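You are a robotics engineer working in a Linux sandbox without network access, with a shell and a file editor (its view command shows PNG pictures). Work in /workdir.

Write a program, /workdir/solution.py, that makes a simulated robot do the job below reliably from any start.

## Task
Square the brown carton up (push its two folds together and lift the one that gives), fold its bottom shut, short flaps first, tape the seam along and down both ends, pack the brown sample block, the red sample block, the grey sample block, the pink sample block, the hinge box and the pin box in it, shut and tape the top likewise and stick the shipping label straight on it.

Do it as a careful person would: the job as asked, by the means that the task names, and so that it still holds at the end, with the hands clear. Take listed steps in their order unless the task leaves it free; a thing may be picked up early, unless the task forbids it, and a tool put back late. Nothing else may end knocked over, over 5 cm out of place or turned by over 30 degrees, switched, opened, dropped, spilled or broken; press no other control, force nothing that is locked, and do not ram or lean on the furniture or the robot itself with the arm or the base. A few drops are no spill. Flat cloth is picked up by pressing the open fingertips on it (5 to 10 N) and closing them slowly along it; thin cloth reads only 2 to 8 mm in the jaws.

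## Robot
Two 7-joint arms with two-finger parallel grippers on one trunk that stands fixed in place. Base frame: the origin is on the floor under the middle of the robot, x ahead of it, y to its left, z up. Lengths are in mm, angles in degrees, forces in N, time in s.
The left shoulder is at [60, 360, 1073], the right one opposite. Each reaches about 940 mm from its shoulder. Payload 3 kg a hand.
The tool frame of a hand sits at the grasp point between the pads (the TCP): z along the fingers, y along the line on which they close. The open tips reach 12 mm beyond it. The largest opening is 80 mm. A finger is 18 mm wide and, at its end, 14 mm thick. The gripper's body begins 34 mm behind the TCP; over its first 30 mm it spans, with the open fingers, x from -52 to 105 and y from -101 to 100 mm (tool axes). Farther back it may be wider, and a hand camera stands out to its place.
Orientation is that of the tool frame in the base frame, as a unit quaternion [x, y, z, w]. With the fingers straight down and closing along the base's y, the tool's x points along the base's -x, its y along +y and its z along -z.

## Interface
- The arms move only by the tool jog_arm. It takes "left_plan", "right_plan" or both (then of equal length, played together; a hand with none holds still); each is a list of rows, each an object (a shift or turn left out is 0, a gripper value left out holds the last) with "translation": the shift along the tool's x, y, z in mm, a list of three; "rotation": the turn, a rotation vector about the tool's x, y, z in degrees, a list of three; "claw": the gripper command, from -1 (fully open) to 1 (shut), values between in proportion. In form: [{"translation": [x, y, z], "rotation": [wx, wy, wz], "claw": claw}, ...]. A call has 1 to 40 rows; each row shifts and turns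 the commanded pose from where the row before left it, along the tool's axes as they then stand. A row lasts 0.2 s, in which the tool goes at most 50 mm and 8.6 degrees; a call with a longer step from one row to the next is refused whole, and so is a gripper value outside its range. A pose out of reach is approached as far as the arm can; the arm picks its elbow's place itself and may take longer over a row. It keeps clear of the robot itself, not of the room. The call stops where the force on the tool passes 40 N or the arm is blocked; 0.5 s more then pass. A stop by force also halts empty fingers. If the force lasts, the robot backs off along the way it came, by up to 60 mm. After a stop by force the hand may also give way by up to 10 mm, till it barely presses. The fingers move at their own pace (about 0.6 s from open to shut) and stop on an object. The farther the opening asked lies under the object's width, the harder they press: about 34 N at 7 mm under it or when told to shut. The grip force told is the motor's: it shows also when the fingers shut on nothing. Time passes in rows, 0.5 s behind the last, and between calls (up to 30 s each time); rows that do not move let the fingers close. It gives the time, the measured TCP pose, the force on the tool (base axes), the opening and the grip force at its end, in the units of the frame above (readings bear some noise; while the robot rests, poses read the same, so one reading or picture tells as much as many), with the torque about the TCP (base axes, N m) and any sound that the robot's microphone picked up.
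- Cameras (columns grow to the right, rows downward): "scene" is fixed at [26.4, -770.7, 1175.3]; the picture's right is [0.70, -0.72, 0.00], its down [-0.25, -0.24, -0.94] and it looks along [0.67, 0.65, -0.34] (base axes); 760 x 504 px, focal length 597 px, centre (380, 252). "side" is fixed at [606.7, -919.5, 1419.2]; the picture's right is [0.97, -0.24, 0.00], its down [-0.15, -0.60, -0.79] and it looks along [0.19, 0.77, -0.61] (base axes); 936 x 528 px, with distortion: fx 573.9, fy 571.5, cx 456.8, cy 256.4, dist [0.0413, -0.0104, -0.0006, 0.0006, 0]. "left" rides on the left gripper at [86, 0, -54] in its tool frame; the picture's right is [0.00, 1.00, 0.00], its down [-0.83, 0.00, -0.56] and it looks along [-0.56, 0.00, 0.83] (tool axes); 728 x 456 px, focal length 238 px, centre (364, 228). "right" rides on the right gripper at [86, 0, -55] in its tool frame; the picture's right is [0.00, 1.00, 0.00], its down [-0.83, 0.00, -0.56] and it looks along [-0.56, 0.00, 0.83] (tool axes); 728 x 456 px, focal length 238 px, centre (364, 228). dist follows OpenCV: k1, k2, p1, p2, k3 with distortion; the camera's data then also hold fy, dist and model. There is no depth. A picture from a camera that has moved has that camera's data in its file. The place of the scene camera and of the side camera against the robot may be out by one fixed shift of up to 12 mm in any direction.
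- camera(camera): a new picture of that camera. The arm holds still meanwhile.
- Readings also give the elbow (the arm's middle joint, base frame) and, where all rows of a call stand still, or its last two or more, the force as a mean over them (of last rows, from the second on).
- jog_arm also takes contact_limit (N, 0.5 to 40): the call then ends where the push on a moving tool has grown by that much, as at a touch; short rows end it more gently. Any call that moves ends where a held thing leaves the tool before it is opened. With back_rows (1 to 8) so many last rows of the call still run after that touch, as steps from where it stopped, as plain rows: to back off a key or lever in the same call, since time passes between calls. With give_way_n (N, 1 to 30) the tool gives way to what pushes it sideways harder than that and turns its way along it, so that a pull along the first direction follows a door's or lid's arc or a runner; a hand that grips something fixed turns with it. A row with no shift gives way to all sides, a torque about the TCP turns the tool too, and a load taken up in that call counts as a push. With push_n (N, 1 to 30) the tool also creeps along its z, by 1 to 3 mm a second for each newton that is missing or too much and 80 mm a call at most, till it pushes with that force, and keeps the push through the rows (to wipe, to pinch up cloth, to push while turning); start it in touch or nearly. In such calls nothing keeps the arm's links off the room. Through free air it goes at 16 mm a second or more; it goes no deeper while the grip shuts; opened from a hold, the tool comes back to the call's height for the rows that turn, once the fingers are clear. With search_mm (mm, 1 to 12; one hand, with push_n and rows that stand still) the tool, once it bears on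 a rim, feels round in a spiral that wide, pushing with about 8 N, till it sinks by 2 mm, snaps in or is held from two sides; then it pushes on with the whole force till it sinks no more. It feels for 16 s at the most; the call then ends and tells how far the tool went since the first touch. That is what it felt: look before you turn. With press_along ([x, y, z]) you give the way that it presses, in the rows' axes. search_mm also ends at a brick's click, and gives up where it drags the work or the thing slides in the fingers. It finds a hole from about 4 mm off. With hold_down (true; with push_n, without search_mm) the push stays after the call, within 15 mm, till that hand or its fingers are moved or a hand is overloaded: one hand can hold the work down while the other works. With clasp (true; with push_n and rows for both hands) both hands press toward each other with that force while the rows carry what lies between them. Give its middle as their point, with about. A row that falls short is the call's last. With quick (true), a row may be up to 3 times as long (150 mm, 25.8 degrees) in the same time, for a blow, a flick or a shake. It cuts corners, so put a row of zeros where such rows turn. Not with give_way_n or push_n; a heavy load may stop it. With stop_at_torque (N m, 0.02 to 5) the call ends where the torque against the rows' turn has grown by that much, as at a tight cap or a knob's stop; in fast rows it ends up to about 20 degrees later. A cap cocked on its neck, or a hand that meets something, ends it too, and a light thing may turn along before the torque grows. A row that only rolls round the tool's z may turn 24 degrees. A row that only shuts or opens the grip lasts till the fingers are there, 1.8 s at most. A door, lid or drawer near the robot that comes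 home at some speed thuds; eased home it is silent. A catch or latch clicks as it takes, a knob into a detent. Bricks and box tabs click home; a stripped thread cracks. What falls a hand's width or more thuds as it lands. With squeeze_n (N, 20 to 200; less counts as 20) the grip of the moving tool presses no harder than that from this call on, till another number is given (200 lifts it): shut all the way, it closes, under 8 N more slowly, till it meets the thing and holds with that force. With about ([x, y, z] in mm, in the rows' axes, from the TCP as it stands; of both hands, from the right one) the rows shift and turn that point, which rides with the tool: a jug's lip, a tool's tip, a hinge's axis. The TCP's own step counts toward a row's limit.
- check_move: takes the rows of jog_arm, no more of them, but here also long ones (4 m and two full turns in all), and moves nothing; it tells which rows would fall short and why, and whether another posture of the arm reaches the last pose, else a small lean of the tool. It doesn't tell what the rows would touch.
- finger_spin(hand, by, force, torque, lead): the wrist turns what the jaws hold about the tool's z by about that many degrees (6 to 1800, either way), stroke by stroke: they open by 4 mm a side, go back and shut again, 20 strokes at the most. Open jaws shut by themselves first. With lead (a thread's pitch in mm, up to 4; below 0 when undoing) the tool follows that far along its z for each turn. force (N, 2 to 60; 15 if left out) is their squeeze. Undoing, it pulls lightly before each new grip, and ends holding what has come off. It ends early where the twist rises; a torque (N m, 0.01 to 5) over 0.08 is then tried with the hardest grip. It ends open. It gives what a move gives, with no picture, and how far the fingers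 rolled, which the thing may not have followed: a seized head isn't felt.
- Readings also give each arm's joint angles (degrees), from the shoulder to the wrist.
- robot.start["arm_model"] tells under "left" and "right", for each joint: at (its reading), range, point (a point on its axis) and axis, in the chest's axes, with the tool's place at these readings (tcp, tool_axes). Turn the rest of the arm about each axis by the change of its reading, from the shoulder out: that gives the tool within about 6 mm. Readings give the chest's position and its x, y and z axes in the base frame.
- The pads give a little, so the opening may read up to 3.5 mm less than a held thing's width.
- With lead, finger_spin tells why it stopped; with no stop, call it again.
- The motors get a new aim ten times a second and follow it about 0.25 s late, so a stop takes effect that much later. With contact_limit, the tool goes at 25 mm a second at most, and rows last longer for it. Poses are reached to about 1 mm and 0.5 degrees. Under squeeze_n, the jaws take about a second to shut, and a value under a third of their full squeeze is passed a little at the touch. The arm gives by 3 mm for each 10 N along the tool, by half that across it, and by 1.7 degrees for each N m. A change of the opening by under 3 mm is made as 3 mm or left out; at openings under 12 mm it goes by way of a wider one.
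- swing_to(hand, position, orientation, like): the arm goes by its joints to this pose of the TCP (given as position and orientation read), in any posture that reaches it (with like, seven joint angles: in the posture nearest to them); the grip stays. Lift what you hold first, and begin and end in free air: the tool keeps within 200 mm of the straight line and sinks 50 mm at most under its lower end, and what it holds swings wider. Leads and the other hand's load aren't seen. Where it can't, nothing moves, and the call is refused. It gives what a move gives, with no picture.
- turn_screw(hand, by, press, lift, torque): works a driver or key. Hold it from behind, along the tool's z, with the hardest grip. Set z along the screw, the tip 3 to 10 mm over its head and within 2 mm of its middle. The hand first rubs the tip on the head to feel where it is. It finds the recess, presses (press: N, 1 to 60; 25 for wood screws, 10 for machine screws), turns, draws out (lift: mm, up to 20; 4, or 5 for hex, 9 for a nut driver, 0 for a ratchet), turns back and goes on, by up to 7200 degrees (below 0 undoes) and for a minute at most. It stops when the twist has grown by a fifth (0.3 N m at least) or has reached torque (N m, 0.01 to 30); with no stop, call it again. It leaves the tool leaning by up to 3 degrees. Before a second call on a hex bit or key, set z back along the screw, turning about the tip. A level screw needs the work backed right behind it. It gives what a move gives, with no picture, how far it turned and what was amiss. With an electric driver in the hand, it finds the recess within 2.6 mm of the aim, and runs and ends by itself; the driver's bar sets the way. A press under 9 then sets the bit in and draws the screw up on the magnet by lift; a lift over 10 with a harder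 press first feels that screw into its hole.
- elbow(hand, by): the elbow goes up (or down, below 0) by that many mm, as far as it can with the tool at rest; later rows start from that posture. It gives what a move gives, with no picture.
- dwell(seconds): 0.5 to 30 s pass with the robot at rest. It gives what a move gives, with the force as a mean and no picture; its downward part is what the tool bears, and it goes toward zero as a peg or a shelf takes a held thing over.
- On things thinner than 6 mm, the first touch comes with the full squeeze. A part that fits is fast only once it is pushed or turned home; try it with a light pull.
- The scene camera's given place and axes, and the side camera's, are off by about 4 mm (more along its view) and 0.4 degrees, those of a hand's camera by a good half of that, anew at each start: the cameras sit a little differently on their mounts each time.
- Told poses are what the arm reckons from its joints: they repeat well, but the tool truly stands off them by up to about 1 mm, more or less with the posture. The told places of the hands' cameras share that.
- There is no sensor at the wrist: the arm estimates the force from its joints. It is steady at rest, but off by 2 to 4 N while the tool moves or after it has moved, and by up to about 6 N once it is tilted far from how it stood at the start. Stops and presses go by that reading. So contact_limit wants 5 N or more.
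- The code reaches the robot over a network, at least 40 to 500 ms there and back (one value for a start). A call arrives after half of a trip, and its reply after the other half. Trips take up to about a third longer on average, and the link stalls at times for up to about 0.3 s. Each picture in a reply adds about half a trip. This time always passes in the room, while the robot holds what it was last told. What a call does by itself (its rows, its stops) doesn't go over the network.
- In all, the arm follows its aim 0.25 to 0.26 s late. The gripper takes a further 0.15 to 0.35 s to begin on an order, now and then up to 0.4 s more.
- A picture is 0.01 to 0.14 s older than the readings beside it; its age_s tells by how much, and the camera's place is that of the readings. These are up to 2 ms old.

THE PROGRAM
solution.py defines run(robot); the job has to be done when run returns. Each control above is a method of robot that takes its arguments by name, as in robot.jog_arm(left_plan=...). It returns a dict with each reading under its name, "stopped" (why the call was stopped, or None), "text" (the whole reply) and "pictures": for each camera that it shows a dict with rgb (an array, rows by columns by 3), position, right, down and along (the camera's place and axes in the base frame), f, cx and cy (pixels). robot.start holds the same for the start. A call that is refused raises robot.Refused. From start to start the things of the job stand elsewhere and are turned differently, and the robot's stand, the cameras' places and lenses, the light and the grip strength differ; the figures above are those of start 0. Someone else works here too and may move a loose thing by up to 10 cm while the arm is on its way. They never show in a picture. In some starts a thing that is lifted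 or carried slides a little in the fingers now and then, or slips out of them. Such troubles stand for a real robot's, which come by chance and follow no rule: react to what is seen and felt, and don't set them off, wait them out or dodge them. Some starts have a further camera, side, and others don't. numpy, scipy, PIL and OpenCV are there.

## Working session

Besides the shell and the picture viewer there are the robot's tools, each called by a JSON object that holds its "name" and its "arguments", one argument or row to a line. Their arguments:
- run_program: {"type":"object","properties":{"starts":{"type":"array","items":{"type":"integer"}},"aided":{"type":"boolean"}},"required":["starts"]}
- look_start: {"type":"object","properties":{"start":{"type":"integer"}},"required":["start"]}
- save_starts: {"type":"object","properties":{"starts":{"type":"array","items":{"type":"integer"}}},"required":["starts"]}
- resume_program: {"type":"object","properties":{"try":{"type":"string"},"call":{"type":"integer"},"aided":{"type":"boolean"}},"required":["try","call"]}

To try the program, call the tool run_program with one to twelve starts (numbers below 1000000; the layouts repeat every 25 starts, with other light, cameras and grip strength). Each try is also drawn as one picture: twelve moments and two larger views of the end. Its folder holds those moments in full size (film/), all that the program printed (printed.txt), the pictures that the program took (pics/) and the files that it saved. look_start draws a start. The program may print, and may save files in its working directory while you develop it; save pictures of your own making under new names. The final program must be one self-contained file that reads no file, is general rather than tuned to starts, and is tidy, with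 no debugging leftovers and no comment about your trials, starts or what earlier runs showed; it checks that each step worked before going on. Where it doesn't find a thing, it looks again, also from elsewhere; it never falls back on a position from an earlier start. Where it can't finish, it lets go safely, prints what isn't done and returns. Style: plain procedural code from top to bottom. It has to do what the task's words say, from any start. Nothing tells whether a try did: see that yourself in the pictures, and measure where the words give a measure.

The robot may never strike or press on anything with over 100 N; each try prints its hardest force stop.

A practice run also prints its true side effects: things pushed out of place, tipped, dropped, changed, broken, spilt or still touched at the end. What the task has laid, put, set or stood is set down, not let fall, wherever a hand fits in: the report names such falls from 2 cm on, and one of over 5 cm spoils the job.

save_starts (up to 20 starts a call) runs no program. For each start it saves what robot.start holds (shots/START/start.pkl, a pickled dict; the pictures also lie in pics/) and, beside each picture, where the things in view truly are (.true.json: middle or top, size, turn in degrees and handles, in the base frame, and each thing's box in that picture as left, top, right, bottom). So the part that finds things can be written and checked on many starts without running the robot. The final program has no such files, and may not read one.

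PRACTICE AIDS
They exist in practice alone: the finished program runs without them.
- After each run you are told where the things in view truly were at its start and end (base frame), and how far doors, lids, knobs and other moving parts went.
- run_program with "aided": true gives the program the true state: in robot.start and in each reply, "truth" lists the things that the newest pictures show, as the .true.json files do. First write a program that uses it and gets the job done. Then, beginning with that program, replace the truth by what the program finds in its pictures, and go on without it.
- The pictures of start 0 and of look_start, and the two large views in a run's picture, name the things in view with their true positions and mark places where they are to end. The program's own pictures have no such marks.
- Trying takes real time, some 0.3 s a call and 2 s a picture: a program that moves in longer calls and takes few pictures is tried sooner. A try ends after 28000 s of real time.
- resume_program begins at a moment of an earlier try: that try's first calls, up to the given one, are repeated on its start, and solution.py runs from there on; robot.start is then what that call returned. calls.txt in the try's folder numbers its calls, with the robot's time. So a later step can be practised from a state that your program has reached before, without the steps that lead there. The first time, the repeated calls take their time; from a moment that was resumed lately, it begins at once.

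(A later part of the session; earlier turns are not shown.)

```bash
cd /workdir && cat src/i_tape.py src/m_run.py src/h_flaps.py
```

```text
# ---------------------------------------------------------------- taping

TAPING_POSTURE = (-10, 45, -10, -75, 105, 108, 140)
END, TOP = 136.5, 13.0
GUN_LENGTH = 175.0


def gun_pose(y, z, lean):
    """The right hand when the gun's roller is at y, z of the rim's frame and its handle trails by lean."""
    u, v = -sin(lean) * Y - cos(lean) * Z, sin(lean) * Z - cos(lean) * Y
    return at_rim(vec(-2, y, z) - state["gun length"] * u + 27 * v, np.column_stack([u, v, np.cross(u, v)]) @ DOWN)


def steady_pose(above, aside=0, back=0):
    """The left hand's shut fingers on the far flap, beside the gun's way."""
    return at_rim(vec(65 + aside, 60 + back, 18 + above), rot(Z, -70) @ rot(X, -42) @ rot(Z, -115) @ DOWN, 0)


def roll(*steps, speed=30):
    """Leads the roller through steps (y, z, lean) and gives what was heard meanwhile."""
    state["heard"] = ""
    move(right=[gun_pose(*step) for step in steps], speed=speed, turn=18)
    return state["heard"]


def bring_gun():
    """Fetches the gun, and feels with its roller for the carton's top, which tells how far it stands out of the hand."""
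    state["gun length"] = GUN_LENGTH
    take_gun()
    move(right=shifted(aim("right"), 100 * Z))
    move(right=glide("right", gun_pose(-175, 60, -30), like=TAPING_POSTURE), speed=150, turn=30)
    touch = shifted(gun_pose(-95, TOP, -2), -45 * state["rim"][1][:, 0])
    move(right=shifted(touch, 30 * Z), speed=100, turn=25)
    if not gun_sits_well() or not move(right=shifted(touch, -12 * Z), contact_limit=6, speed=15):
        raise Trouble("the gun has shifted in the fingers")
    state["gun length"] += aim("right")[0][2] - touch[0][2]
    if abs(state["gun length"] - GUN_LENGTH) > 15:
        raise Trouble("the gun has slid in the fingers")
    move(shifted(aim("left"), (hold_pose(90, -11)[0][2] - aim("left")[0][2]) * Z), shifted(aim("right"), 20 * Z), speed=30)


def take_bearings():
    """Lets the right hand rest in free air, and notes the force that it then feels."""
    settle("right")
    state["free force"] = vec(*state["now"]["right_ft_force"])


def press_on(path, inward):
    """Rolls the tape on, stretch by stretch. Where none is heard to unroll, it goes over that stretch again, further inward.

    Gives how much further that was in the end.
    """
    depth, outward = 0, state["rim"][1] @ vec(0, -inward[0], -inward[1])
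    for stretch in zip(path, path[1:]):
        while "rip" not in roll(*(step + depth * vec(*inward, 0) for step in stretch)):
            if depth >= 12 or (state["now"]["right_ft_force"] - state["free force"]) @ outward > 7:
                break
            depth += 2
    return depth


def roll_tape():
    """Rolls the tape up one end wall, along the seam and down the other end wall, and cuts it there.

    The roller goes round the corners in the air, because it would jam on them.
    """
    roll((-150, 35, -25), (-155, 0, -38), (-147, -62, -38), speed=70)
    take_bearings()
    press_on([(4.5 - END, z, -38) for z in (-62, -40, -23, -2)], (1, 0))
    roll((-END, 8, -36), (-131, 18, -22), (-118, 20, -2))
    take_bearings()
    press_on([(y, TOP - 1.5, -2) for y in (-118, *range(-110, 0, 20))], (0, -1))
    move(left=[hold_pose(90, 30), shifted(hold_pose(90, 50), state["rim"][1] @ (90 * X), 0), steady_pose(30, 30), steady_pose(8)], speed=80)
    settle("left")
    move(left=steady_pose(-10), speed=30)
    press_on([(y, TOP - 1.5, -2) for y in (*range(-10, 100, 20), 121)], (0, -1))
    roll((125, TOP + 3, 5), (135, TOP + 3, 35), (END + 7, 6, 56), (END + 7, -12, 56))
    take_bearings()
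    depth = press_on([(END + y, z, 56) for y, z in ((1, -12), (0, -14), (-1.5, -44), (-1.5, -64))], (-1, 0))
    roll((END - depth, -57, 56))
    if not any("snap" in roll((END + 0.5 - depth, -57, lean), speed=20) for lean in (38, 34, 30, 26)):
        raise Trouble("the tape was not cut")
    roll((175, -55, 30), speed=50)


def tape_gaps():
    """How many spots along the seam and down the end walls look no more orange than the card beside them."""
    origin, axes = state["rim"]
    travel(right=facing(origin + axes @ vec(-150, -270, 130), origin - 30 * Z))
    gaps = 0
    for hand in HANDS:
        pic = look(hand)
        orange = cv2.blur(pic["red"] - pic["blue"], (3, 3))
        for y, z in [(y, 0) for y in range(10, 120, 20)] + [(123.5, z) for z in (-12, -30, -48)]:
            spots = project(pic, origin + vec(*((x, SIDE[hand] * y, z) for x in (0, -55, 55))) @ axes.T).astype(np.float32)
            tape, *card = cv2.remap(orange, spots[None, :, 0], spots[None, :, 1], cv2.INTER_LINEAR)[0]
            gaps += tape < np.mean(card) + 0.35
    return gaps


def tape_seam(lower):
    if not carton_is_at(TAPING_PLACE):
        carry_between_hands(TAPING_PLACE, lower)
        find_carton((*TAPING_PLACE, 90), *state["shape"])
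    hold_flaps_shut(lower)
    bring_gun()
    roll_tape()
    move(left=[steady_pose(30, 30), steady_pose(170, 190, 200)], speed=120)
    move(right=[gun_pose(175, 60, 20), gun_pose(-60, 90, 0)], speed=120, turn=30)
    travel(right=shifted(gun_grip(GUN_PARK), 200 * Z))
    lay_gun(GUN_PARK if lower == OPEN else state["gun's place"])
    set_rim(find_carton(state["carton"], SHUT, lower), lower)
    if min(state["carton"][4:6]) < 80:
        raise Trouble("the tape does not hold the flaps")
    if tape_gaps():
        raise Trouble("the tape has a gap")


# ---------------------------------------------------------------- the job

def back_off():
    """Lifts the hands clear, and puts back the gun or the item that they hold."""
    settle(*HANDS)
    for hand in HANDS:
        if state[hand, "load"] is None and opening(hand) < 27:
            move(**{hand: shifted(aim(hand), 4 * Z, 30)})
        position, turn = aim(hand)
        within_reach = [z for z in range(900, 1101, 20) if joint_room(postures(hand, (vec(*position[:2], z), turn))).min(1).max(initial=0) > 25]
        rise(hand, max(within_reach, default=0), speed=100)
    if state["left", "load"] is not None:
        travel(left=shifted(state["left", "load"], 230 * Z))
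        set_item_down(state["left", "load"], OVER_FLAPS)
    if state["right", "load"] is not None:
        travel(left=REST["left"])
        travel(right=shifted(gun_grip(GUN_PARK), 250 * Z))
        put_gun(GUN_PARK)


def persist(step, *args):
    """Does a step. If it goes wrong, backs off, looks for the carton again and tries anew."""
    for tries_left in (3, 2, 1, 0):
        try:
            return step(*args)
        except Trouble as trouble:
            print(f"{step.__name__}: {trouble}")
            back_off()
            if not tries_left:
                raise
            if state["shape"]:
                find_carton(state["carton"], *state["shape"])


STEPS = (("find the things", survey),
         ("clear the carton's place", clear_carton_area),
         ("lay the tape gun aside", park_gun),
         ("open the carton", open_carton),
         ("stand it on end", stand_carton),
         ("square it up", square_carton),
         ("fold the bottom's short flaps", fold_short_flaps, OPEN),
         ("fold the bottom's long flaps", fold_long_flaps, OPEN),
         ("tape the bottom", tape_seam, OPEN),
         ("turn the carton over", turn_carton_over),
         ("pack it", pack_items),
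         ("carry it to the taping place", carry_by_flaps, TAPING_PLACE, SHUT),
         ("fold the top's short flaps", fold_short_flaps, SHUT),
         ("fold the top's long flaps", fold_long_flaps, SHUT),
         ("tape the top", tape_seam, SHUT),
         ("stick the label on", stick_label))


def run(robot):
    state.clear()
    state.update(robot=robot, now=dict(robot.start), heard="", shape=None)
    for hand in HANDS:
        state[hand, "aim"], state[hand, "load"] = measured(hand), None
    for k, (_, *step) in enumerate(STEPS):
        try:
            persist(*step)
        except (Trouble, robot.Refused) as trouble:
            print(f"Stopped, because {trouble}. Not done: {', '.join(what for what, *_ in STEPS[k:])}.")
            return
    print("The carton is packed, taped and labelled.")


# ---------------------------------------------------------------- folding the flaps

def set_rim(values, lower):
    """Notes the frame of the rim that is being worked on: origin in its middle, y along the seam, z up."""
    middle, turn = carton_pose(values, False, lower)
    state["rim"] = middle + 52 * Z, turn


def at_rim(position, turn, *width):
    origin, axes = state["rim"]
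    return (origin + axes @ position, axes @ turn, *width)


def short_flap_poses(y, z, lean):
    return {hand: at_rim(vec(-33, SIDE[hand] * y, z), rot(X, -SIDE[hand] * lean) @ DOWN, 80) for hand in HANDS}


def fold_short_flaps(lower):
    """Each hand's inner finger bends a short flap down against the wall, so that it springs back to level."""
    set_rim(state["carton"], lower)
    travel(*short_flap_poses(190, 125, 0).values())
    move_both([short_flap_poses(190, 75, 0)], speed=100)
    move_both([short_flap_poses(*step) for step in ((135, 72, 0), (128, 50, 6), (128, 18, 12), (128, -5, 12), (131, -24, 5),
                                                    (145, -24, 0), (159, -24, 0), (159, -24, 0))], speed=40)
    move_both([short_flap_poses(*step) for step in ((135, -24, 3), (128, -5, 10), (128, 30, 10), (135, 110, 0))], speed=80)
    if min(find_carton(state["carton"], (0, 0, 90, 90), lower)[6:]) < 75:
        raise Trouble("a short flap stands up again")


def long_flap_poses(far, near, gap=0, y=60):
    """The shut fingertips gap mm off the outsides of the long flaps, when these are folded by the angles far and near."""
    poses = {}
    for hand, angle, turn in (("left", far, rot(X, -30) @ rot(Y, 30) @ rot(Z, 180) @ DOWN), ("right", near, rot(Y, -28) @ DOWN)):
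        s = SIDE[hand]
        along, normal = vec(-s * sin(angle), 0, cos(angle)), vec(s * cos(angle), 0, sin(angle))
        nearest = (cuboid((-9, -14, 12), (9, 14, 12)) @ turn.T @ normal).min()
        poses[hand] = at_rim(vec(85 * s, y, 0) + 62 * along + (2 + gap - nearest) * normal, turn, 0)
    return poses


def fold_long_flaps(lower):
    """Creases the long flaps one after the other, so that one hand can press them shut."""
    set_rim(state["carton"], lower)
    start = long_flap_poses(0, 0, 25)
    travel(*(shifted(start[hand], 90 * Z, 0) for hand in HANDS))
    move_both([start, long_flap_poses(0, 0, 6)], speed=100)
    move_both([long_flap_poses(*angles) for angles in ((0, 0), (10, 10), (20, 20), (35, 35), (50, 50), (65, 45), (78, 40), (88, 35),
                                                       (70, 45), (50, 55), (45, 70), (42, 80), (42, 88))], speed=45)
    end = long_flap_poses(35, 35, 30)
    move_both([long_flap_poses(42, 65), long_flap_poses(42, 42), end, {hand: shifted(end[hand], 60 * Z) for hand in HANDS}], speed=80)
    if min(find_carton(state["carton"], (42, 42, 90, 90), lower)[4:6]) < 25:
        raise Trouble("a long flap stands up again")


def hold_pose(angle, gap=0):
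    """The left hand, near the seam's far end, with a fingertip gap mm off the far flap; once that is shut, the other is on the near flap."""
    along, normal = vec(-sin(angle), 0, cos(angle)), vec(cos(angle), 0, sin(angle))
    return at_rim(vec(67, 95, 15) + 67 * along + (2 + gap) * normal, rot(X, -30) @ rot(Z, -90) @ DOWN, 36)


def pin_pose(angle, gap=0):
    return long_flap_poses(0, angle, gap, -70)["right"]


def hold_flaps_shut(lower):
    """Presses both long flaps shut with the left hand, which stays there.

    The right hand shuts the near flap first and pins the carton with it, or the light carton would slide away.
    """
    set_rim(state["carton"], lower)
    far, near = np.minimum(state["carton"][4:6], 90)
    travel(shifted(hold_pose(far, 15), 60 * Z, 36), shifted(pin_pose(near, 15), 60 * Z, 0))
    move([hold_pose(far, 15), hold_pose(far, 2)], [pin_pose(near, 15), pin_pose(near, 2)], speed=60)
    move(right=[pin_pose(angle) for angle in np.linspace(near, 90, 6)] + [pin_pose(90, -9)], speed=40)
    move(left=[hold_pose(angle) for angle in np.linspace(far, 90, 6)] + [hold_pose(90, -13)], speed=40)
    move(right=[pin_pose(90, 30), shifted(pin_pose(90, 100), state["rim"][1] @ (-40 * Y))], speed=80)
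    if measured("left")[0][2] - state["rim"][0][2] > 17:
        raise Trouble("the long flaps would not shut")
    travel(right=facing(at_rim(vec(-190, -190, 230), DOWN)[0], state["rim"][0]))
    values, quality = see_carton([look(hand) for hand in HANDS], state["carton"], SHUT, lower)
    if quality < 0.5:
        raise Trouble("the shut carton was not found")
    state["carton"] = values
    set_rim(values, lower)
```

```bash
cd /workdir && cat src/e_gun.py src/j_turn.py src/k_pack.py src/l_label.py src/d_survey.py
```

```text
# ---------------------------------------------------------------- the tape gun

GUN_PARK = vec(630, -760, 0)
GUN_GRIP = vec(62, 0, 31)


def gun_grip(values):
    """The grip on the gun that lies at values: from above, on the handle, close to the roll."""
    turn = rot(Z, values[2])
    return vec(*values[:2], TABLE) + turn @ GUN_GRIP, turn @ DOWN


def handle_in_hand():
    """How deep the gun's handle lies between the fingers and how it is tilted there, as the hand's camera sees it."""
    pic = look("right")
    position, turn = measured("right")
    handle = cuboid((-50, -11, 15), (62, 11, 43)) - GUN_GRIP

    def shape(values):
        return [handle @ (turn @ DOWN @ rot(Y, values[1])).T + position + values[0] * turn[:, 2]]

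    return fit(shape, (0, 0), (10, 10), [(pic, colour_mask(pic, "red"))], (16, 8, 4))[0]


def gun_sits_well():
    return 17 < opening("right") < 24 and np.abs(handle_in_hand() - state["handle"]).max() < 4


def take_gun():
    for attempt in range(8):
        above = shifted(gun_grip(state["gun"]), vec(-30, 0, 150), 50)
        travel(right=above if attempt % 4 < 3 else (vec(660, -560, 1050), rot(Y, 15) @ DOWN, 50))
        values, quality = see_gun(look("right"))
        if quality < 0.5:
            continue
        moved = np.linalg.norm(values[:2] - state["gun"][:2]) > 25
        state["gun"] = values
        if moved or attempt % 4 == 3:
            continue
        hold = gun_grip(values)
        move(right=[shifted(hold, 70 * Z), shifted(hold, 35 * Z)])
        if not move(right=hold, contact_limit=15):
            grip("right", 0, squeeze_n=200)
            state["handle"], state["right", "load"] = handle_in_hand(), values
            state.setdefault("gun's place", values)
            move(right=shifted(hold, 45 * Z), speed=40)
            if gun_sits_well():
                return
            put_gun(values)
        rise("right", TABLE + 150)
    raise Trouble("the tape gun could not be picked up")


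def put_gun(values):
    """Lays the gun down by feel, as it may have slid in the fingers."""
    hold = gun_grip(values)
    if opening("right") > 10:
        travel(right=shifted(hold, 45 * Z))
        move(right=hold, contact_limit=10, speed=20)
        state["gun"] = values
    grip("right", 50)
    state["right", "load"] = None
    rise("right", TABLE + 150)


def lay_gun(values):
    """Puts the gun down and sees to it that it lies at values."""
    for _ in range(3):
        put_gun(values)
        seen, quality = see_gun(look("right"))
        if quality > 0.5 and np.linalg.norm(seen[:2] - values[:2]) < 25 and abs(seen[2] - values[2]) < 12:
            return
        take_gun()
    raise Trouble("the tape gun could not be laid in its place")


def park_gun():
    """Lays the gun out of the carton's way."""
    if state["gun"][1] > GUN_PARK[1] + 30:
        take_gun()
        lay_gun(GUN_PARK)


# ---------------------------------------------------------------- turning the carton over

TURNING_PLACE = vec(640, -240, 0)
LEVEL_POSTURES = ((-10, 45, -20, -100, -115, 125, 25), (-28, 40, 8, -110, 76, 92, -16))


def upright_clasp(place, shear, z, gap):
    """Both hands from above, the sides of their fingers gap mm off the end walls of the carton at place."""
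    middle, turn = vec(*place[:2], z), rot(Z, place[2] + shear - 90)
    return {hand: (middle + rot(Z, place[2]) @ (SIDE[hand] * (132.5 + gap) * Y), turn @ tool(-Z, SIDE[hand] * Y), 60) for hand in HANDS}


def carry_between_hands(goal, lower):
    """Takes the shut carton between both hands and sets it down at goal."""
    values = state["carton"]
    start, shear = values[:3], values[3]
    z = carton_pose(values, False, lower)[0][2] + 35
    travel(*upright_clasp(start, shear, z + 70, 12).values())
    move_both([upright_clasp(start, shear, z, 12)], speed=80)
    settle(*HANDS)
    move_both([upright_clasp(start, shear, z, -2.5), upright_clasp(start, shear, z + 6, -2.5)], speed=25)
    move_both([upright_clasp(place, shear, z + 6, -2.5) for place in np.linspace(start, goal, 8)[1:]], speed=100, turn=25)
    move_both([upright_clasp(goal, shear, z, -2.5), upright_clasp(goal, shear, z, 20)], speed=30)
    move_both([upright_clasp(goal, shear, z + 70, 40)])


def level_clasp(middle, roll, gap):
    """Both hands nearly level, their fingertips gap mm off the end walls, rolled toward the robot."""
    return {hand: (middle + SIDE[hand] * (137.4 + gap) * Y, rot(Y, -roll) @ tool(vec(0, -SIDE[hand] * sin(75), -cos(75)), Z), 44)
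            for hand in HANDS}


def tumble(point, angle, start, goal):
    """Gives the carton, tipped by angle so far, a quarter turn between the hands, which hold it at its point.

    Its middle goes from start to goal, and its lowest edge stays close to the table.
    """
    corners = np.vstack(carton_parts(90, SHUT, OPEN)) - point

    def held(turned, lift, gap):
        turn = rot(Y, angle + turned)
        middle = start + (goal - start) * np.clip(turned / 30 - 2, 0, 1) + turn @ point
        return level_clasp(vec(*middle[:2], TABLE + lift - (corners @ turn.T)[:, 2].min()), 90 - turned, gap)

    travel(*held(0, 60, 30).values(), like=LEVEL_POSTURES)
    move_both([held(0, 0, 12)], speed=80)
    settle(*HANDS)
    move_both([held(0, 0, -3.5), held(0, 8, -3.5)], speed=25)
    move_both([held(turned, 8, -3.5) for turned in range(10, 91, 10)], speed=100, turn=25)
    move_both([held(90, 0, -3.5), held(90, 0, 10)], speed=25)
    move_both([held(90, 60, 30)])


def turn_carton_over():
    carry_between_hands(TURNING_PLACE, OPEN)
    tumble(vec(0, 0, 0), 0, TURNING_PLACE, TURNING_PLACE)
    tumble(vec(-33, 0, -27.5), 90, TURNING_PLACE, PACKING_PLACE)
    move(*(shifted(aim(hand), vec(0, 40 * SIDE[hand], 160)) for hand in HANDS))
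    find_carton((*PACKING_PLACE, 90), OPEN, SHUT)


# ---------------------------------------------------------------- packing

WRIST_OVER_FLAPS = 777


def packing_grip(name):
    """The grip on the item where it belongs: in two piles in the carton's middle, which leaves the short flaps room to swing down."""
    names, values = list(ITEMS), state["carton"]
    k = names.index(name)
    yaw = values[2] + 180 * (k % 2)
    hold = item_grip(name, (*values[:2] + 42 * vec(cos(yaw), sin(yaw)), yaw), 0)
    return shifted(hold, (4 + sum(ITEMS[under][1][2] for under in names[k % 2:k:2])) * Z, hold[2])


def bring_for_packing(name):
    carton = (state["carton"], *OPEN_BOUNDS)
    for _ in range(12):
        turn = best_grip(name, state["items"][name], obstacles(name, carton), (0, 180))
        if turn is None:
            make_room(name, carton, OVER_FLAPS)
        elif bring_item(name, turn, packing_grip(name), OVER_FLAPS):
            return
    raise Trouble(f"the {name} could not be picked up")


def watch_carton():
    """Where the right hand's camera sees the open carton."""
    pic, values = look("right"), state["carton"]
    return fit(lambda place: carton_shape([*place, *values[2:]], SHUT), values[:2], (20, 20), [(pic, colour_mask(pic, "brown"))], (16, 8, 4))[0]


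def pack_items():
    """The left hand packs, while the right hand's camera watches that the carton stays where it is."""
    if not carton_is_at(PACKING_PLACE):
        carry_by_flaps(PACKING_PLACE, SHUT)
    values = state["carton"]
    travel(right=facing(vec(600, values[1] - 420, 1120), vec(*values[:2], 850)))
    find_items(state["items"])
    before = watch_carton()
    for name in list(state["items"]):
        bring_for_packing(name)
        if np.linalg.norm(watch_carton() - before) > 6:
            raise Trouble("the carton has been moved")
        set_item_down(packing_grip(name), OVER_FLAPS, WRIST_OVER_FLAPS)
        del state["items"][name]
    find_carton(values, OPEN, SHUT)


# ---------------------------------------------------------------- labelling

LABEL_PITCH = 45
LABEL_ASIDE = 40
ASIDE_PLACE = vec(628, -318, 35)
SHUT_BOUNDS = ((-89, -124, 0), (89, 124, 108))


def label_pinch(values, lift, width, gap=0):
    """The hand whose lower finger is gap mm under the label's free end, when that is lifted by lift."""
    turn = rot(Z, values[2])
    along, normal = vec(cos(LABEL_PITCH), 0, -sin(LABEL_PITCH)), vec(sin(LABEL_PITCH), 0, cos(LABEL_PITCH))
    end = vec(-57 + 0.25 * lift, 0, 75 + lift)
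    return vec(*values[:2], TABLE) + turn @ (end + 3 * along + (width / 2 - gap) * normal), turn @ tool(along, Y), width


def label_pose(y, z, pitch, width=0):
    """The hand that lays the label along the seam, its free end first."""
    return at_rim(vec(-LABEL_ASIDE, y, z), tool(vec(0, -cos(pitch), -sin(pitch)), X), width)


def dab_pose(x, y, above, pitch):
    """A hand's fingertips over the carton's top, leaning away from the hand that lays the label."""
    turn = tool(vec(0, cos(pitch), -sin(pitch)), -Y)
    return at_rim(vec(x, y, above) - turn @ vec(9, 0, 12), turn, 24)


def find_label(hand):
    """Looks for the label on its feeder."""
    for back, height in ((205, 1010), (245, 1050), (225, 980)):
        target = vec(*state["label"][:2], TABLE + 75)
        travel(**{hand: (*facing(target + vec(-back, 60 * SIDE[hand], height - target[2]), target), 80)})
        values, quality = see_label(look(hand))
        if quality > 0.5:
            state["label"] = values
            return values
    raise Trouble("the label was not found on its feeder")


def holds_label(hand):
    """Whether the hand's camera sees white where the label should stand out of the fingers."""
    pic = look(hand)
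    position, turn = measured(hand)
    spot = silhouette(pic, [cuboid((-30, -10, 35), (30, 10, 80)) @ turn.T + position]) > 0
    return pic["light"][spot].mean()


def take_label(hand):
    """Lifts the label's free end on the lower finger, pinches it and draws the label off its feeder."""
    values = find_label(hand)
    back = rot(Z, values[2]) @ -X
    start = label_pinch(values, 0, 40, 8)
    travel(**{hand: shifted(start, 20 * back + 150 * Z, 40)})
    move(**{hand: shifted(start, 20 * back + 10 * Z)}, speed=120)
    settle(hand)
    move(**{hand: start}, speed=40)
    move(**{hand: [label_pinch(values, *step) for step in ((0, 40), (10, 36), (20, 26), (27, 12), (30, 0))]}, speed=20, squeeze_n=200)
    grip(hand, 0)
    move(**{hand: [shifted(aim(hand), 15 * back + 50 * Z), shifted(aim(hand), 50 * back + 150 * Z)]}, speed=80)


def lay_label(hand):
    """Lays the label on the carton, and pins it with the other hand while the glued finger pulls free."""
    other = HANDS[hand == "left"]
    set_rim(state["carton"][:4] + (0, 0, 180 * (hand == "right"), 0), SHUT)
    travel(**{other: dab_pose(-LABEL_ASIDE, -130, 110, 60)})
    travel(**{hand: label_pose(5, 140, 45)})
    settle(*HANDS)
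    move(**{hand: [label_pose(*step) for step in ((5, 90, 45), (12, 80, 45), (28, 58, 45), (38, 38, 47), (42, 28, 48))]}, speed=40)
    move(**{other: [dab_pose(-LABEL_ASIDE, -75, 25, 60), dab_pose(-LABEL_ASIDE, -42, 8, 60)]}, speed=80)
    move(**{other: dab_pose(-LABEL_ASIDE, -42, -4, 60)}, speed=20)
    move(**{hand: label_pose(42, 32, 48, 12)})
    move(**{hand: label_pose(80, 32, 48)[:2]}, speed=15)
    move(**{hand: label_pose(110, 160, 48, 12)}, speed=120)
    move(**{other: dab_pose(-LABEL_ASIDE, -60, 160, 60)}, speed=120)


def press_label(x):
    """Dabs the label down from end to end."""
    set_rim(state["carton"], SHUT)
    travel(REST["left"], dab_pose(x, -50, 120, 80))
    move(right=dab_pose(x, -50, 10, 80), speed=120)
    settle("right")
    move(right=[dab_pose(x, y, above, 80) for y in range(-50, 51, 14) for above in (7, -4, -4, 7)], speed=30)
    rise("right", 1000)


def stick_label():
    start = label_pinch(state["label"], 0, 40, 8)
    if clearance(hand_points(*start) + rot(Z, state["label"][2]) @ (-20 * X), [(state["carton"], *SHUT_BOUNDS)]) < 15:
        carry_between_hands(ASIDE_PLACE, SHUT)
        find_carton((*ASIDE_PLACE, 90), SHUT, SHUT)
    hand = "left" if joint_room(postures("left", start)).min(1).max(initial=0) > 20 else "right"
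    travel(**{other: REST[other] for other in HANDS if other != hand})
    take_label(hand)
    holds_label(hand)
    lay_label(hand)
    press_label(-SIDE[hand] * LABEL_ASIDE)
    find_carton(state["carton"], SHUT, SHUT)

# ---------------------------------------------------------------- looking over the table

def survey():
    """Finds how the cameras sit on their mounts, and where everything lies."""
    pics = {hand: [] for hand in HANDS}
    for left, right in (((646, 130, 1060, 0, 0), (620, -400, 1100, 0, 0)),
                        ((690, 190, 1030, 15, 15), (690, -560, 1050, 15, -15)),
                        ((670, 40, 1030, 8, -15), (690, -340, 1060, 18, 5))):
        travel(*((vec(x, y, z), rot(Z, yaw) @ rot(Y, pitch) @ DOWN, 80) for x, y, z, pitch, yaw in (left, right)))
        for hand in HANDS:
            pics[hand].append(note(state["robot"].camera(camera=hand))["pictures"][hand])
    for hand in HANDS:
        state[hand, "mount error"] = mount_error([prepare(pic, hand, 80) for pic in pics[hand]])
        pics[hand] = [prepare(pic, hand, 80) for pic in pics[hand]]
    state["label"] = best_of(see_label, pics["left"], "the label")
    state["table end"] = np.median([see_table_end(pic) for pic in pics["left"]])
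    state["gun"] = best_of(see_gun, pics["right"], "the tape gun")
    state["carton"] = best_of(see_flat_carton, pics["right"][::-1], "the carton")
    state["items"] = {name: best_of(lambda pic: see_item(pic, name, ITEM_AREA), pics["left"], "the " + name) for name in ITEMS}


def best_of(see, pics, what):
    """What see finds in the picture that shows it best."""
    best, best_quality = None, 0.5
    for pic in pics:
        values, quality = see(pic)
        if quality > best_quality:
            best, best_quality = values, quality
        if best_quality > 0.9:
            break
    if best is None:
        raise Trouble(what + " was not found")
    return best


def find_carton(guess, upper, lower, lying=False):
    """Looks at the opened carton from both sides, and notes where it is and in what shape."""
    guesses = [vec(*guess[:4])]
    for lift, reach in ((0, 0), (70, -60), (30, 60)):
        middle, turn = carton_pose(guess, lying, lower)
        target = middle + (0 if lying else 25) * Z
        height = middle[2] + (300 if lying else 290) + lift
        travel(*(facing(vec(600 + reach, middle[1] + 330 * SIDE[hand], height), target) for hand in HANDS))
        pics = [look(hand) for hand in HANDS]
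        for start in guesses:
            values, quality = see_carton(pics, start, upper, lower, lying)
            if quality > 0.55:
                state["carton"], state["shape"] = values, (upper, lower, lying)
                return values
        guesses = [vec(*values[:2], guess[2] + yaw, guess[3]) for yaw in (0, 30, -30)]
    raise Trouble("the carton was not found")


def carton_is_at(place):
    values = state["carton"]
    return np.linalg.norm(values[:2] - place[:2]) < 20 and abs(values[2] - place[2]) < 7
```

```bash
cd /workdir && cat src/f_items.py src/g_square.py
```

```text
# ---------------------------------------------------------------- handling the items

PACKING_PLACE = vec(608, -175, 0)
FLAT_BOUNDS, OPEN_BOUNDS = ((-136, -205, 0), (136, 205, 12)), ((-92, -127, 0), (92, 127, 192))
OFF_MIDDLE = 15.5
OVER_FLAPS = 990


def lattice(low, high):
    grid = np.meshgrid(*(np.linspace(a, b, int(abs(b - a) / 14) + 2) for a, b in zip(low, high)))
    return np.stack(grid, -1).reshape(-1, 3)


def hand_points(position, turn, width):
    """Points all over a hand in that pose."""
    boxes = [((-32, -101, -104), (32, 101, -34)), ((-52, -22, -94), (-32, 22, -34)), ((67, -18, -73), (105, 18, -35)),
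             ((-46, -46, -260), (46, 46, -104))]
    for s in (1, -1):
        boxes += [((-9, s * width / 2, -12), (9, s * (width / 2 + 14), 12)), ((-10, s * (width / 2 + 3), -34), (10, s * (width / 2 + 26), -12))]
    return np.vstack([lattice(*box) for box in boxes]) @ turn.T + position


def item_points(name, place):
    return placed([lattice(*item_bounds(name))], *place)[0]


def obstacles(name, carton):
    """What stands round an item, each as (place, lower corner, upper corner)."""
    others = [(place, *item_bounds(other)) for other, place in state["items"].items() if other != name]
    return others + [(state["label"], (-35, -62, 0), (87, 62, 77)), (state["label"], (-60, -41, 70), (0, 41, 77)), carton]


def clearance(points, boxes):
    gaps = []
    for place, low, high in boxes:
        local = (points - vec(*place[:2], TABLE)) @ rot(Z, place[2])
        gaps.append(np.linalg.norm(np.maximum(np.maximum(low - local, local - high), 0), axis=1).min())
    return min(gaps)


def hand_room(pose, boxes):
    """How far the left hand keeps off the boxes in that pose and above it; 0 if the arm can't take it."""
    points = hand_points(*pose)
    room = clearance(np.vstack([points, points + 40 * Z]), boxes)
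    fits = room > 3.5 and points[:, 2].min() > TABLE + 4 and all(reachable("left", shifted(pose, lift * Z)) for lift in (0, 110))
    return room if fits else 0


def item_grip(name, place, turn):
    """The left hand's open grip on the item at place, turned against it by turn.

    Only the grips across its width, with turn 0 or 180, fit into the carton.
    """
    length, width, height = ITEMS[name][1]
    axes, lengthwise = rot(Z, place[2] + turn), bool(turn % 180)
    position = vec(*place[:2], TABLE + 12 + 0.5 * height) - (0 if lengthwise else OFF_MIDDLE) * axes[:, 0]
    return position, axes @ DOWN, 80 if lengthwise else width + 14


def best_grip(name, place, boxes, turns=(0, 180, 90, 270)):
    """The turn of the grip that suits best, or None if none has room."""
    rooms = {turn: hand_room(item_grip(name, place, turn), boxes) for turn in turns}
    turn = max(turns, key=lambda turn: rooms[turn] * (0.01 if turn % 180 else 1))
    return turn if rooms[turn] else None


def on_table(points):
    return points[:, 0].min() > TABLE_FRONT + 10 and points[:, 1].max() < state["table end"] - 10


def free_place(name, turn, boxes, keep_off=None):
    """The nearest place out of the carton's way where the item can be put down and, if possible, be taken for packing."""
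    here = state["items"][name][:2]
    spots = [vec(x, y) for x in range(580, 830, 15) for y in range(30, 420, 15)]
    spots = sorted((spot for spot in spots if np.linalg.norm(spot - here) > 10), key=lambda spot: np.linalg.norm(spot - here))
    if keep_off is not None:
        spots = [spot for spot in spots if np.linalg.norm(spot - keep_off) > max(140, np.linalg.norm(here - keep_off) + 40)]
    later = boxes[:-1] + [(PACKING_PLACE, *OPEN_BOUNDS)]
    for margin, room in ((32, 8), (24, 6), (12, 3), (8, -1)):
        for place in (vec(*spot, yaw) for spot in spots for yaw in (90, 0, 270, 180)):
            points = item_points(name, place)
            if (on_table(points) and clearance(points, boxes) > margin and hand_room(item_grip(name, place, turn), boxes) > margin / 4
                    and max(hand_room(item_grip(name, place, turn), later) for turn in (0, 180)) > room):
                return place
    return None


def best_drag(name, boxes):
    """A pose of the fingertips on the item and a shift that brings it where it can be gripped, or None."""
    place = state["items"][name]
    points = item_points(name, place)
    touches = [(vec(*place[:2], TABLE + ITEMS[name][1][2] + 12 * cos(pitch) + 9 * abs(sin(pitch))), rot(Z, yaw) @ rot(Y, pitch) @ DOWN, 16)
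               for pitch in (0, -14, 20, 36) for yaw in range(0, 360, 20)]
    touches = sorted(((min(hand_room(touch, boxes), 15) - 0.02 * k, k, touch) for k, touch in enumerate(touches)), reverse=True)
    least = min(5, clearance(points, boxes) - 1)
    for length in range(20, 170, 15):
        for shift in (length * vec(cos(heading), sin(heading), 0) for heading in range(0, 360, 15)):
            steps = np.linspace(0 * shift, shift, length // 15 + 2)
            if not on_table(points + shift) or clearance(np.vstack([points + step for step in steps]), boxes) <= max(least, 0):
                continue
            if max(hand_room(item_grip(name, place + shift, turn), boxes) for turn in (0, 180, 90, 270)) > 8:
                for room, _, touch in touches[:8]:
                    if room > 0 and all(hand_room(shifted(touch, step, touch[2]), boxes) for step in steps[1:]):
                        return touch, shift
    return None


def find_items(names):
    """Looks over the table again for these items."""
    missing = list(names)
    for x, y, pitch, yaw in ((670, 110, 8, 0), (690, 220, 15, 15), (670, 20, 8, -15), (600, 120, 0, 0)):
        rise("left", OVER_FLAPS)
        travel(left=(vec(x, y, 1030), rot(Z, yaw) @ rot(Y, pitch) @ DOWN, 80))
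        pic = look("left")
        for name in list(missing):
            place, quality = see_item(pic, name, ITEM_AREA)
            if quality > 0.6:
                state["items"][name] = place
                missing.remove(name)
        if not missing:
            return
    raise Trouble(f"the {missing[0]} was not found")


def approach_item(name, pose, height):
    """Comes down over the item and looks. Tells whether it still lies there, and else finds all items anew."""
    place = state["items"][name]
    travel(left=shifted(pose, (height - pose[0][2]) * Z, 80))
    move(left=shifted(pose, 90 * Z))
    settle("left")
    seen, quality = see_item(look("left"), name, (place[0] - 70, place[0] + 70, place[1] - 70, place[1] + 70))
    seen[2] = place[2] + wrap(seen[2] - place[2], 180)
    if quality > 0.5 and np.abs(seen - place).max() < 10:
        state["items"][name] = seen
        return True
    find_items(state["items"])
    return False


def holds_item(name, turn):
    return abs(opening("left") + 1 - ITEMS[name][1][0 if turn % 180 else 1]) < 4


def set_item_down(hold, height, lowest=TABLE):
    """Sets the held item down by feel, at about the pose hold but not under lowest, lets go and rises to height."""
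    move(left=shifted(hold, max(16, lowest + 8 - hold[0][2]) * Z), speed=120)
    settle("left")
    move(left=shifted(hold, max(-5, lowest - hold[0][2]) * Z), contact_limit=6, speed=20)
    grip("left", hold[2])
    state["left", "load"] = None
    move(left=shifted(aim("left"), 30 * Z), speed=80)
    rise("left", height)


def bring_item(name, turn, goal, height):
    """Picks the item up and brings it over the pose goal, at height. Tells whether it is then in the hand."""
    if not approach_item(name, item_grip(name, state["items"][name], turn), height):
        return False
    hold = item_grip(name, state["items"][name], turn)
    move(left=[shifted(hold, 60 * Z, hold[2]), shifted(hold, 28 * Z)], speed=120)
    if not move(left=hold, contact_limit=7):
        grip("left", 0, squeeze_n=20)
        state["left", "load"] = hold
        move(left=shifted(hold, 15 * Z), speed=40)
        if not holds_item(name, turn):
            set_item_down(hold, height)
        rise("left", height)
        if holds_item(name, turn) and state["left", "load"]:
            travel(left=shifted(goal, (height - goal[0][2]) * Z))
            settle("left")
            if holds_item(name, turn):
                return True
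    state["left", "load"] = None
    find_items(state["items"])
    return False


def carry_item(name, turn, place, height):
    goal = item_grip(name, place, turn)
    if bring_item(name, turn, goal, height):
        set_item_down(goal, height)
        state["items"][name] = place


def drag_item(name, touch, shift, height):
    if approach_item(name, touch, height):
        touch = (vec(*state["items"][name][:2], touch[0][2]), *touch[1:])
        move(left=[shifted(touch, 50 * Z, touch[2]), shifted(touch, 10 * Z)], speed=100)
        move(left=shifted(touch, -6 * Z), contact_limit=6, speed=20)
        move(left=[shifted(aim("left"), -1.5 * Z), shifted(aim("left"), shift - 1.5 * Z)], speed=50)
        rise("left", height)
        state["items"][name] = state["items"][name] + shift


def make_room(name, carton, height):
    """Takes one step toward a good place for the item: carries it there, drags it free, or moves a neighbour off."""
    here = state["items"][name][:2]
    for other in sorted(state["items"], key=lambda other: np.linalg.norm(state["items"][other][:2] - here)):
        boxes = obstacles(other, carton)
        turn = best_grip(other, state["items"][other], boxes)
        place = None if turn is None else free_place(other, turn, boxes, None if other == name else here)
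        if place is not None:
            return carry_item(other, turn, place, height)
        drag = turn is None and best_drag(other, boxes)
        if drag:
            return drag_item(other, *drag, height)
    raise Trouble(f"there is no room to get at the {name}")


def clear_carton_area():
    """Moves the items that lie where the carton is to be worked on."""
    for _ in range(16):
        in_the_way = [name for name, place in state["items"].items() if item_points(name, place)[:, 1].min() < -22]
        if not in_the_way:
            return
        make_room(min(in_the_way, key=lambda name: state["items"][name][0]), (state["carton"], *FLAT_BOUNDS), 880)
    raise Trouble("the table could not be cleared for the carton")

# ---------------------------------------------------------------- squaring the carton up

SQUARING_PLACE = vec(675, -300, 0)
TAPING_PLACE = vec(685, -270, 48)
SIDEWAYS = tool(-Z, Y)


def find_flat_carton():
    for lift in (0, 60, 120):
        travel(right=(vec(state["carton"][0] - 30, state["carton"][1] - 20, 1040 + lift), rot(Y, 18) @ DOWN, 80))
        values, quality = see_flat_carton(look("right"))
        if quality > 0.5:
            state["carton"] = values
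            return values
    raise Trouble("the flat carton was not found")


def slide_flat_carton():
    """Slides the flat carton under the fingertips to where both hands can get at its folds."""
    for _ in range(5):
        x, y, yaw = find_flat_carton()
        way = vec(*(SQUARING_PLACE[:2] - (x, y)), 0)
        if np.linalg.norm(way) < 15:
            return
        touch = (vec(x, y, TABLE + 30) + 30 * unit(way), rot(Z, yaw) @ DOWN, 60)
        travel(right=shifted(touch, 30 * Z, 60))
        move(right=shifted(touch, -16 * Z), contact_limit=8)
        move(right=[shifted(aim("right"), -3.5 * Z), shifted(aim("right"), way - 3.5 * Z)], speed=80)
        rise("right", TABLE + 100)
    raise Trouble("the flat carton could not be slid into place")


def fold_poses(angle, squeeze, place=SQUARING_PLACE):
    """The hands at the two folds, with the short walls raised by angle and the fingers squeeze mm inside the folds.

    The left hand leans away from the rising wall, and the carton slides to the right to make room for that.
    """
    tilt = np.clip(0.8 * (angle - 25), 0, 20)
    lean = rot(X, -tilt) @ SIDEWAYS
    height = 14.5 + 0.2 * tilt
    slide = np.clip(2 * (angle - 15), 0, 130)
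    room = 9
    if angle > 17:
        corners = vec((-52, 0, -34), (-52, 0, -94)) @ lean.T + (height - 3.5) * Z
        room = max(room, *((3.5 - corners[:, 2] * cos(angle)) / sin(angle) - corners[:, 1]))
    left = vec(-20, 205 + room - squeeze - slide, height)
    right = vec(-20, -44 - 170 * cos(angle) - 3 * sin(angle) + squeeze - slide, 11 + 170 * sin(angle))
    origin, turn = vec(*place[:2], TABLE), rot(Z, place[2])
    return {"left": (origin + turn @ left, turn @ lean, 20), "right": (origin + turn @ right, turn @ SIDEWAYS, 20)}


def open_carton():
    """Pushes the folds together and lifts the one that gives, on past square, so that the carton stays open."""
    for _ in range(3):
        slide_flat_carton()
        wide = fold_poses(2, -10, state["carton"])
        travel(*(shifted(wide[hand], 110 * Z, 20) for hand in HANDS))
        move_both([{hand: shifted(wide[hand], 30 * Z) for hand in HANDS}])
        move_both([wide], speed=60)
        move_both([fold_poses(2, 2, state["carton"]), fold_poses(2, 2)], speed=30, turn=10)
        for angle, squeeze in ((2, 15), (8, 15), (14, 10), (20, 7), (30, 5), (45, 3)):
            move_both([fold_poses(angle, squeeze)], speed=20)
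        move_both([fold_poses(angle, 2.5) for angle in (*np.linspace(45, 114, 9), *range(105, 44, -10))], speed=50)
        move(shifted(aim("left"), 10 * Y), shifted(aim("right"), -15 * Y), speed=30)
        move(shifted(aim("left"), vec(0, 30, 200)), shifted(aim("right"), vec(0, -20, 120)))
        values = find_carton((SQUARING_PLACE[0], SQUARING_PLACE[1] - 104, 0, 46), OPEN, OPEN, lying=True)
        if values[3] > 30:
            return
    raise Trouble("the carton did not open")


def stand_carton():
    """Takes the lying carton by its upper flap and stands it on end, bottom up."""
    values = state["carton"]
    middle, axes = carton_pose(values, True, OPEN)
    turn = rot(Z, values[2])
    edge = middle + axes @ vec(85 * sin(values[3]) + 1.75, 0, 135)
    pivot = middle + axes @ vec(-85 * sin(values[3]) - 3.5, 0, -137)

    def pitched(angle):
        return rot(Y, angle) @ rot(Z, 25) @ tool(X, Y)

    def hooked(angle, width):
        return pivot + turn @ rot(Y, angle) @ turn.T @ (edge + turn @ (6 * X) - pivot), turn @ pitched(15), width

    travel(left=REST["left"])
    move(right=glide("right", (edge + turn @ vec(-60, -25, 130), turn @ pitched(45), 36), like=(-30, 7, 15, -150, 110, 130, -5)))
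    move(right=(edge + turn @ vec(-50, -20, 35), turn @ pitched(25)), speed=120)
    move(right=[(edge + turn @ vec(-25, -10, 6), turn @ pitched(15)), hooked(0, 36)], speed=60)
    move(right=[hooked(3, 20), hooked(8, 10), hooked(14, 0)], speed=50)
    grip("right", 0)
    move(right=[(vec(edge[0] + 50, edge[1] + 20, 1040), pitched(40)), (vec(660, -300, 1075), pitched(70)),
                (vec(715, -240, 1040), pitched(90))], speed=100, turn=25)
    move(right=(vec(715, -240, 1008), pitched(90)), speed=50)
    grip("right", 30)
    rise("right", 1100)
    find_carton((645, -245, 0, 55), OPEN, OPEN)


def flap_pinch(place, shear, z, width):
    """Both hands from above on the short flaps of the carton that stands at place, its short walls turned to shear."""
    turn = rot(Z, place[2] + shear - 90) @ DOWN
    return {hand: (vec(*place[:2], z) + rot(Z, place[2]) @ (121.7 * SIDE[hand] * Y), turn, width) for hand in HANDS}


def carry_by_flaps(goal, lower, bends=()):
    """Takes the carton by its short flaps, bends its walls to the angles bends, and sets it down at goal."""
    values = state["carton"]
    start, shears = values[:3], (values[3], *bends)
    z = carton_pose(values, False, lower)[0][2] + 123
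    travel(*flap_pinch(start, shears[0], z + 75, 50).values())
    move_both([flap_pinch(start, shears[0], z, 50)], speed=80)
    move_both([flap_pinch(start, shears[0], z, 0)], squeeze_n=200)
    move_both([flap_pinch(start, shear, z + 5, 0) for shear in shears], turn=25)
    move_both([flap_pinch(place, shears[-1], z + 5, 0) for place in np.linspace(start, goal, 7)[1:]], speed=100, turn=20)
    move_both([flap_pinch(goal, shears[-1], z, 0)])
    move_both([flap_pinch(goal, shears[-1], z, 60)])
    move_both([flap_pinch(goal, shears[-1], z + 75, 60)])
    if abs(find_carton((*goal, 90), OPEN, lower)[3] - 90) > 7:
        raise Trouble("the carton does not stay square")
    if not carton_is_at(goal):
        raise Trouble("the carton slipped while it was carried")


def square_carton():
    """Bends the walls well past square, so that they spring back to square."""
    carry_by_flaps(TAPING_PLACE, OPEN, (135, 94))
```

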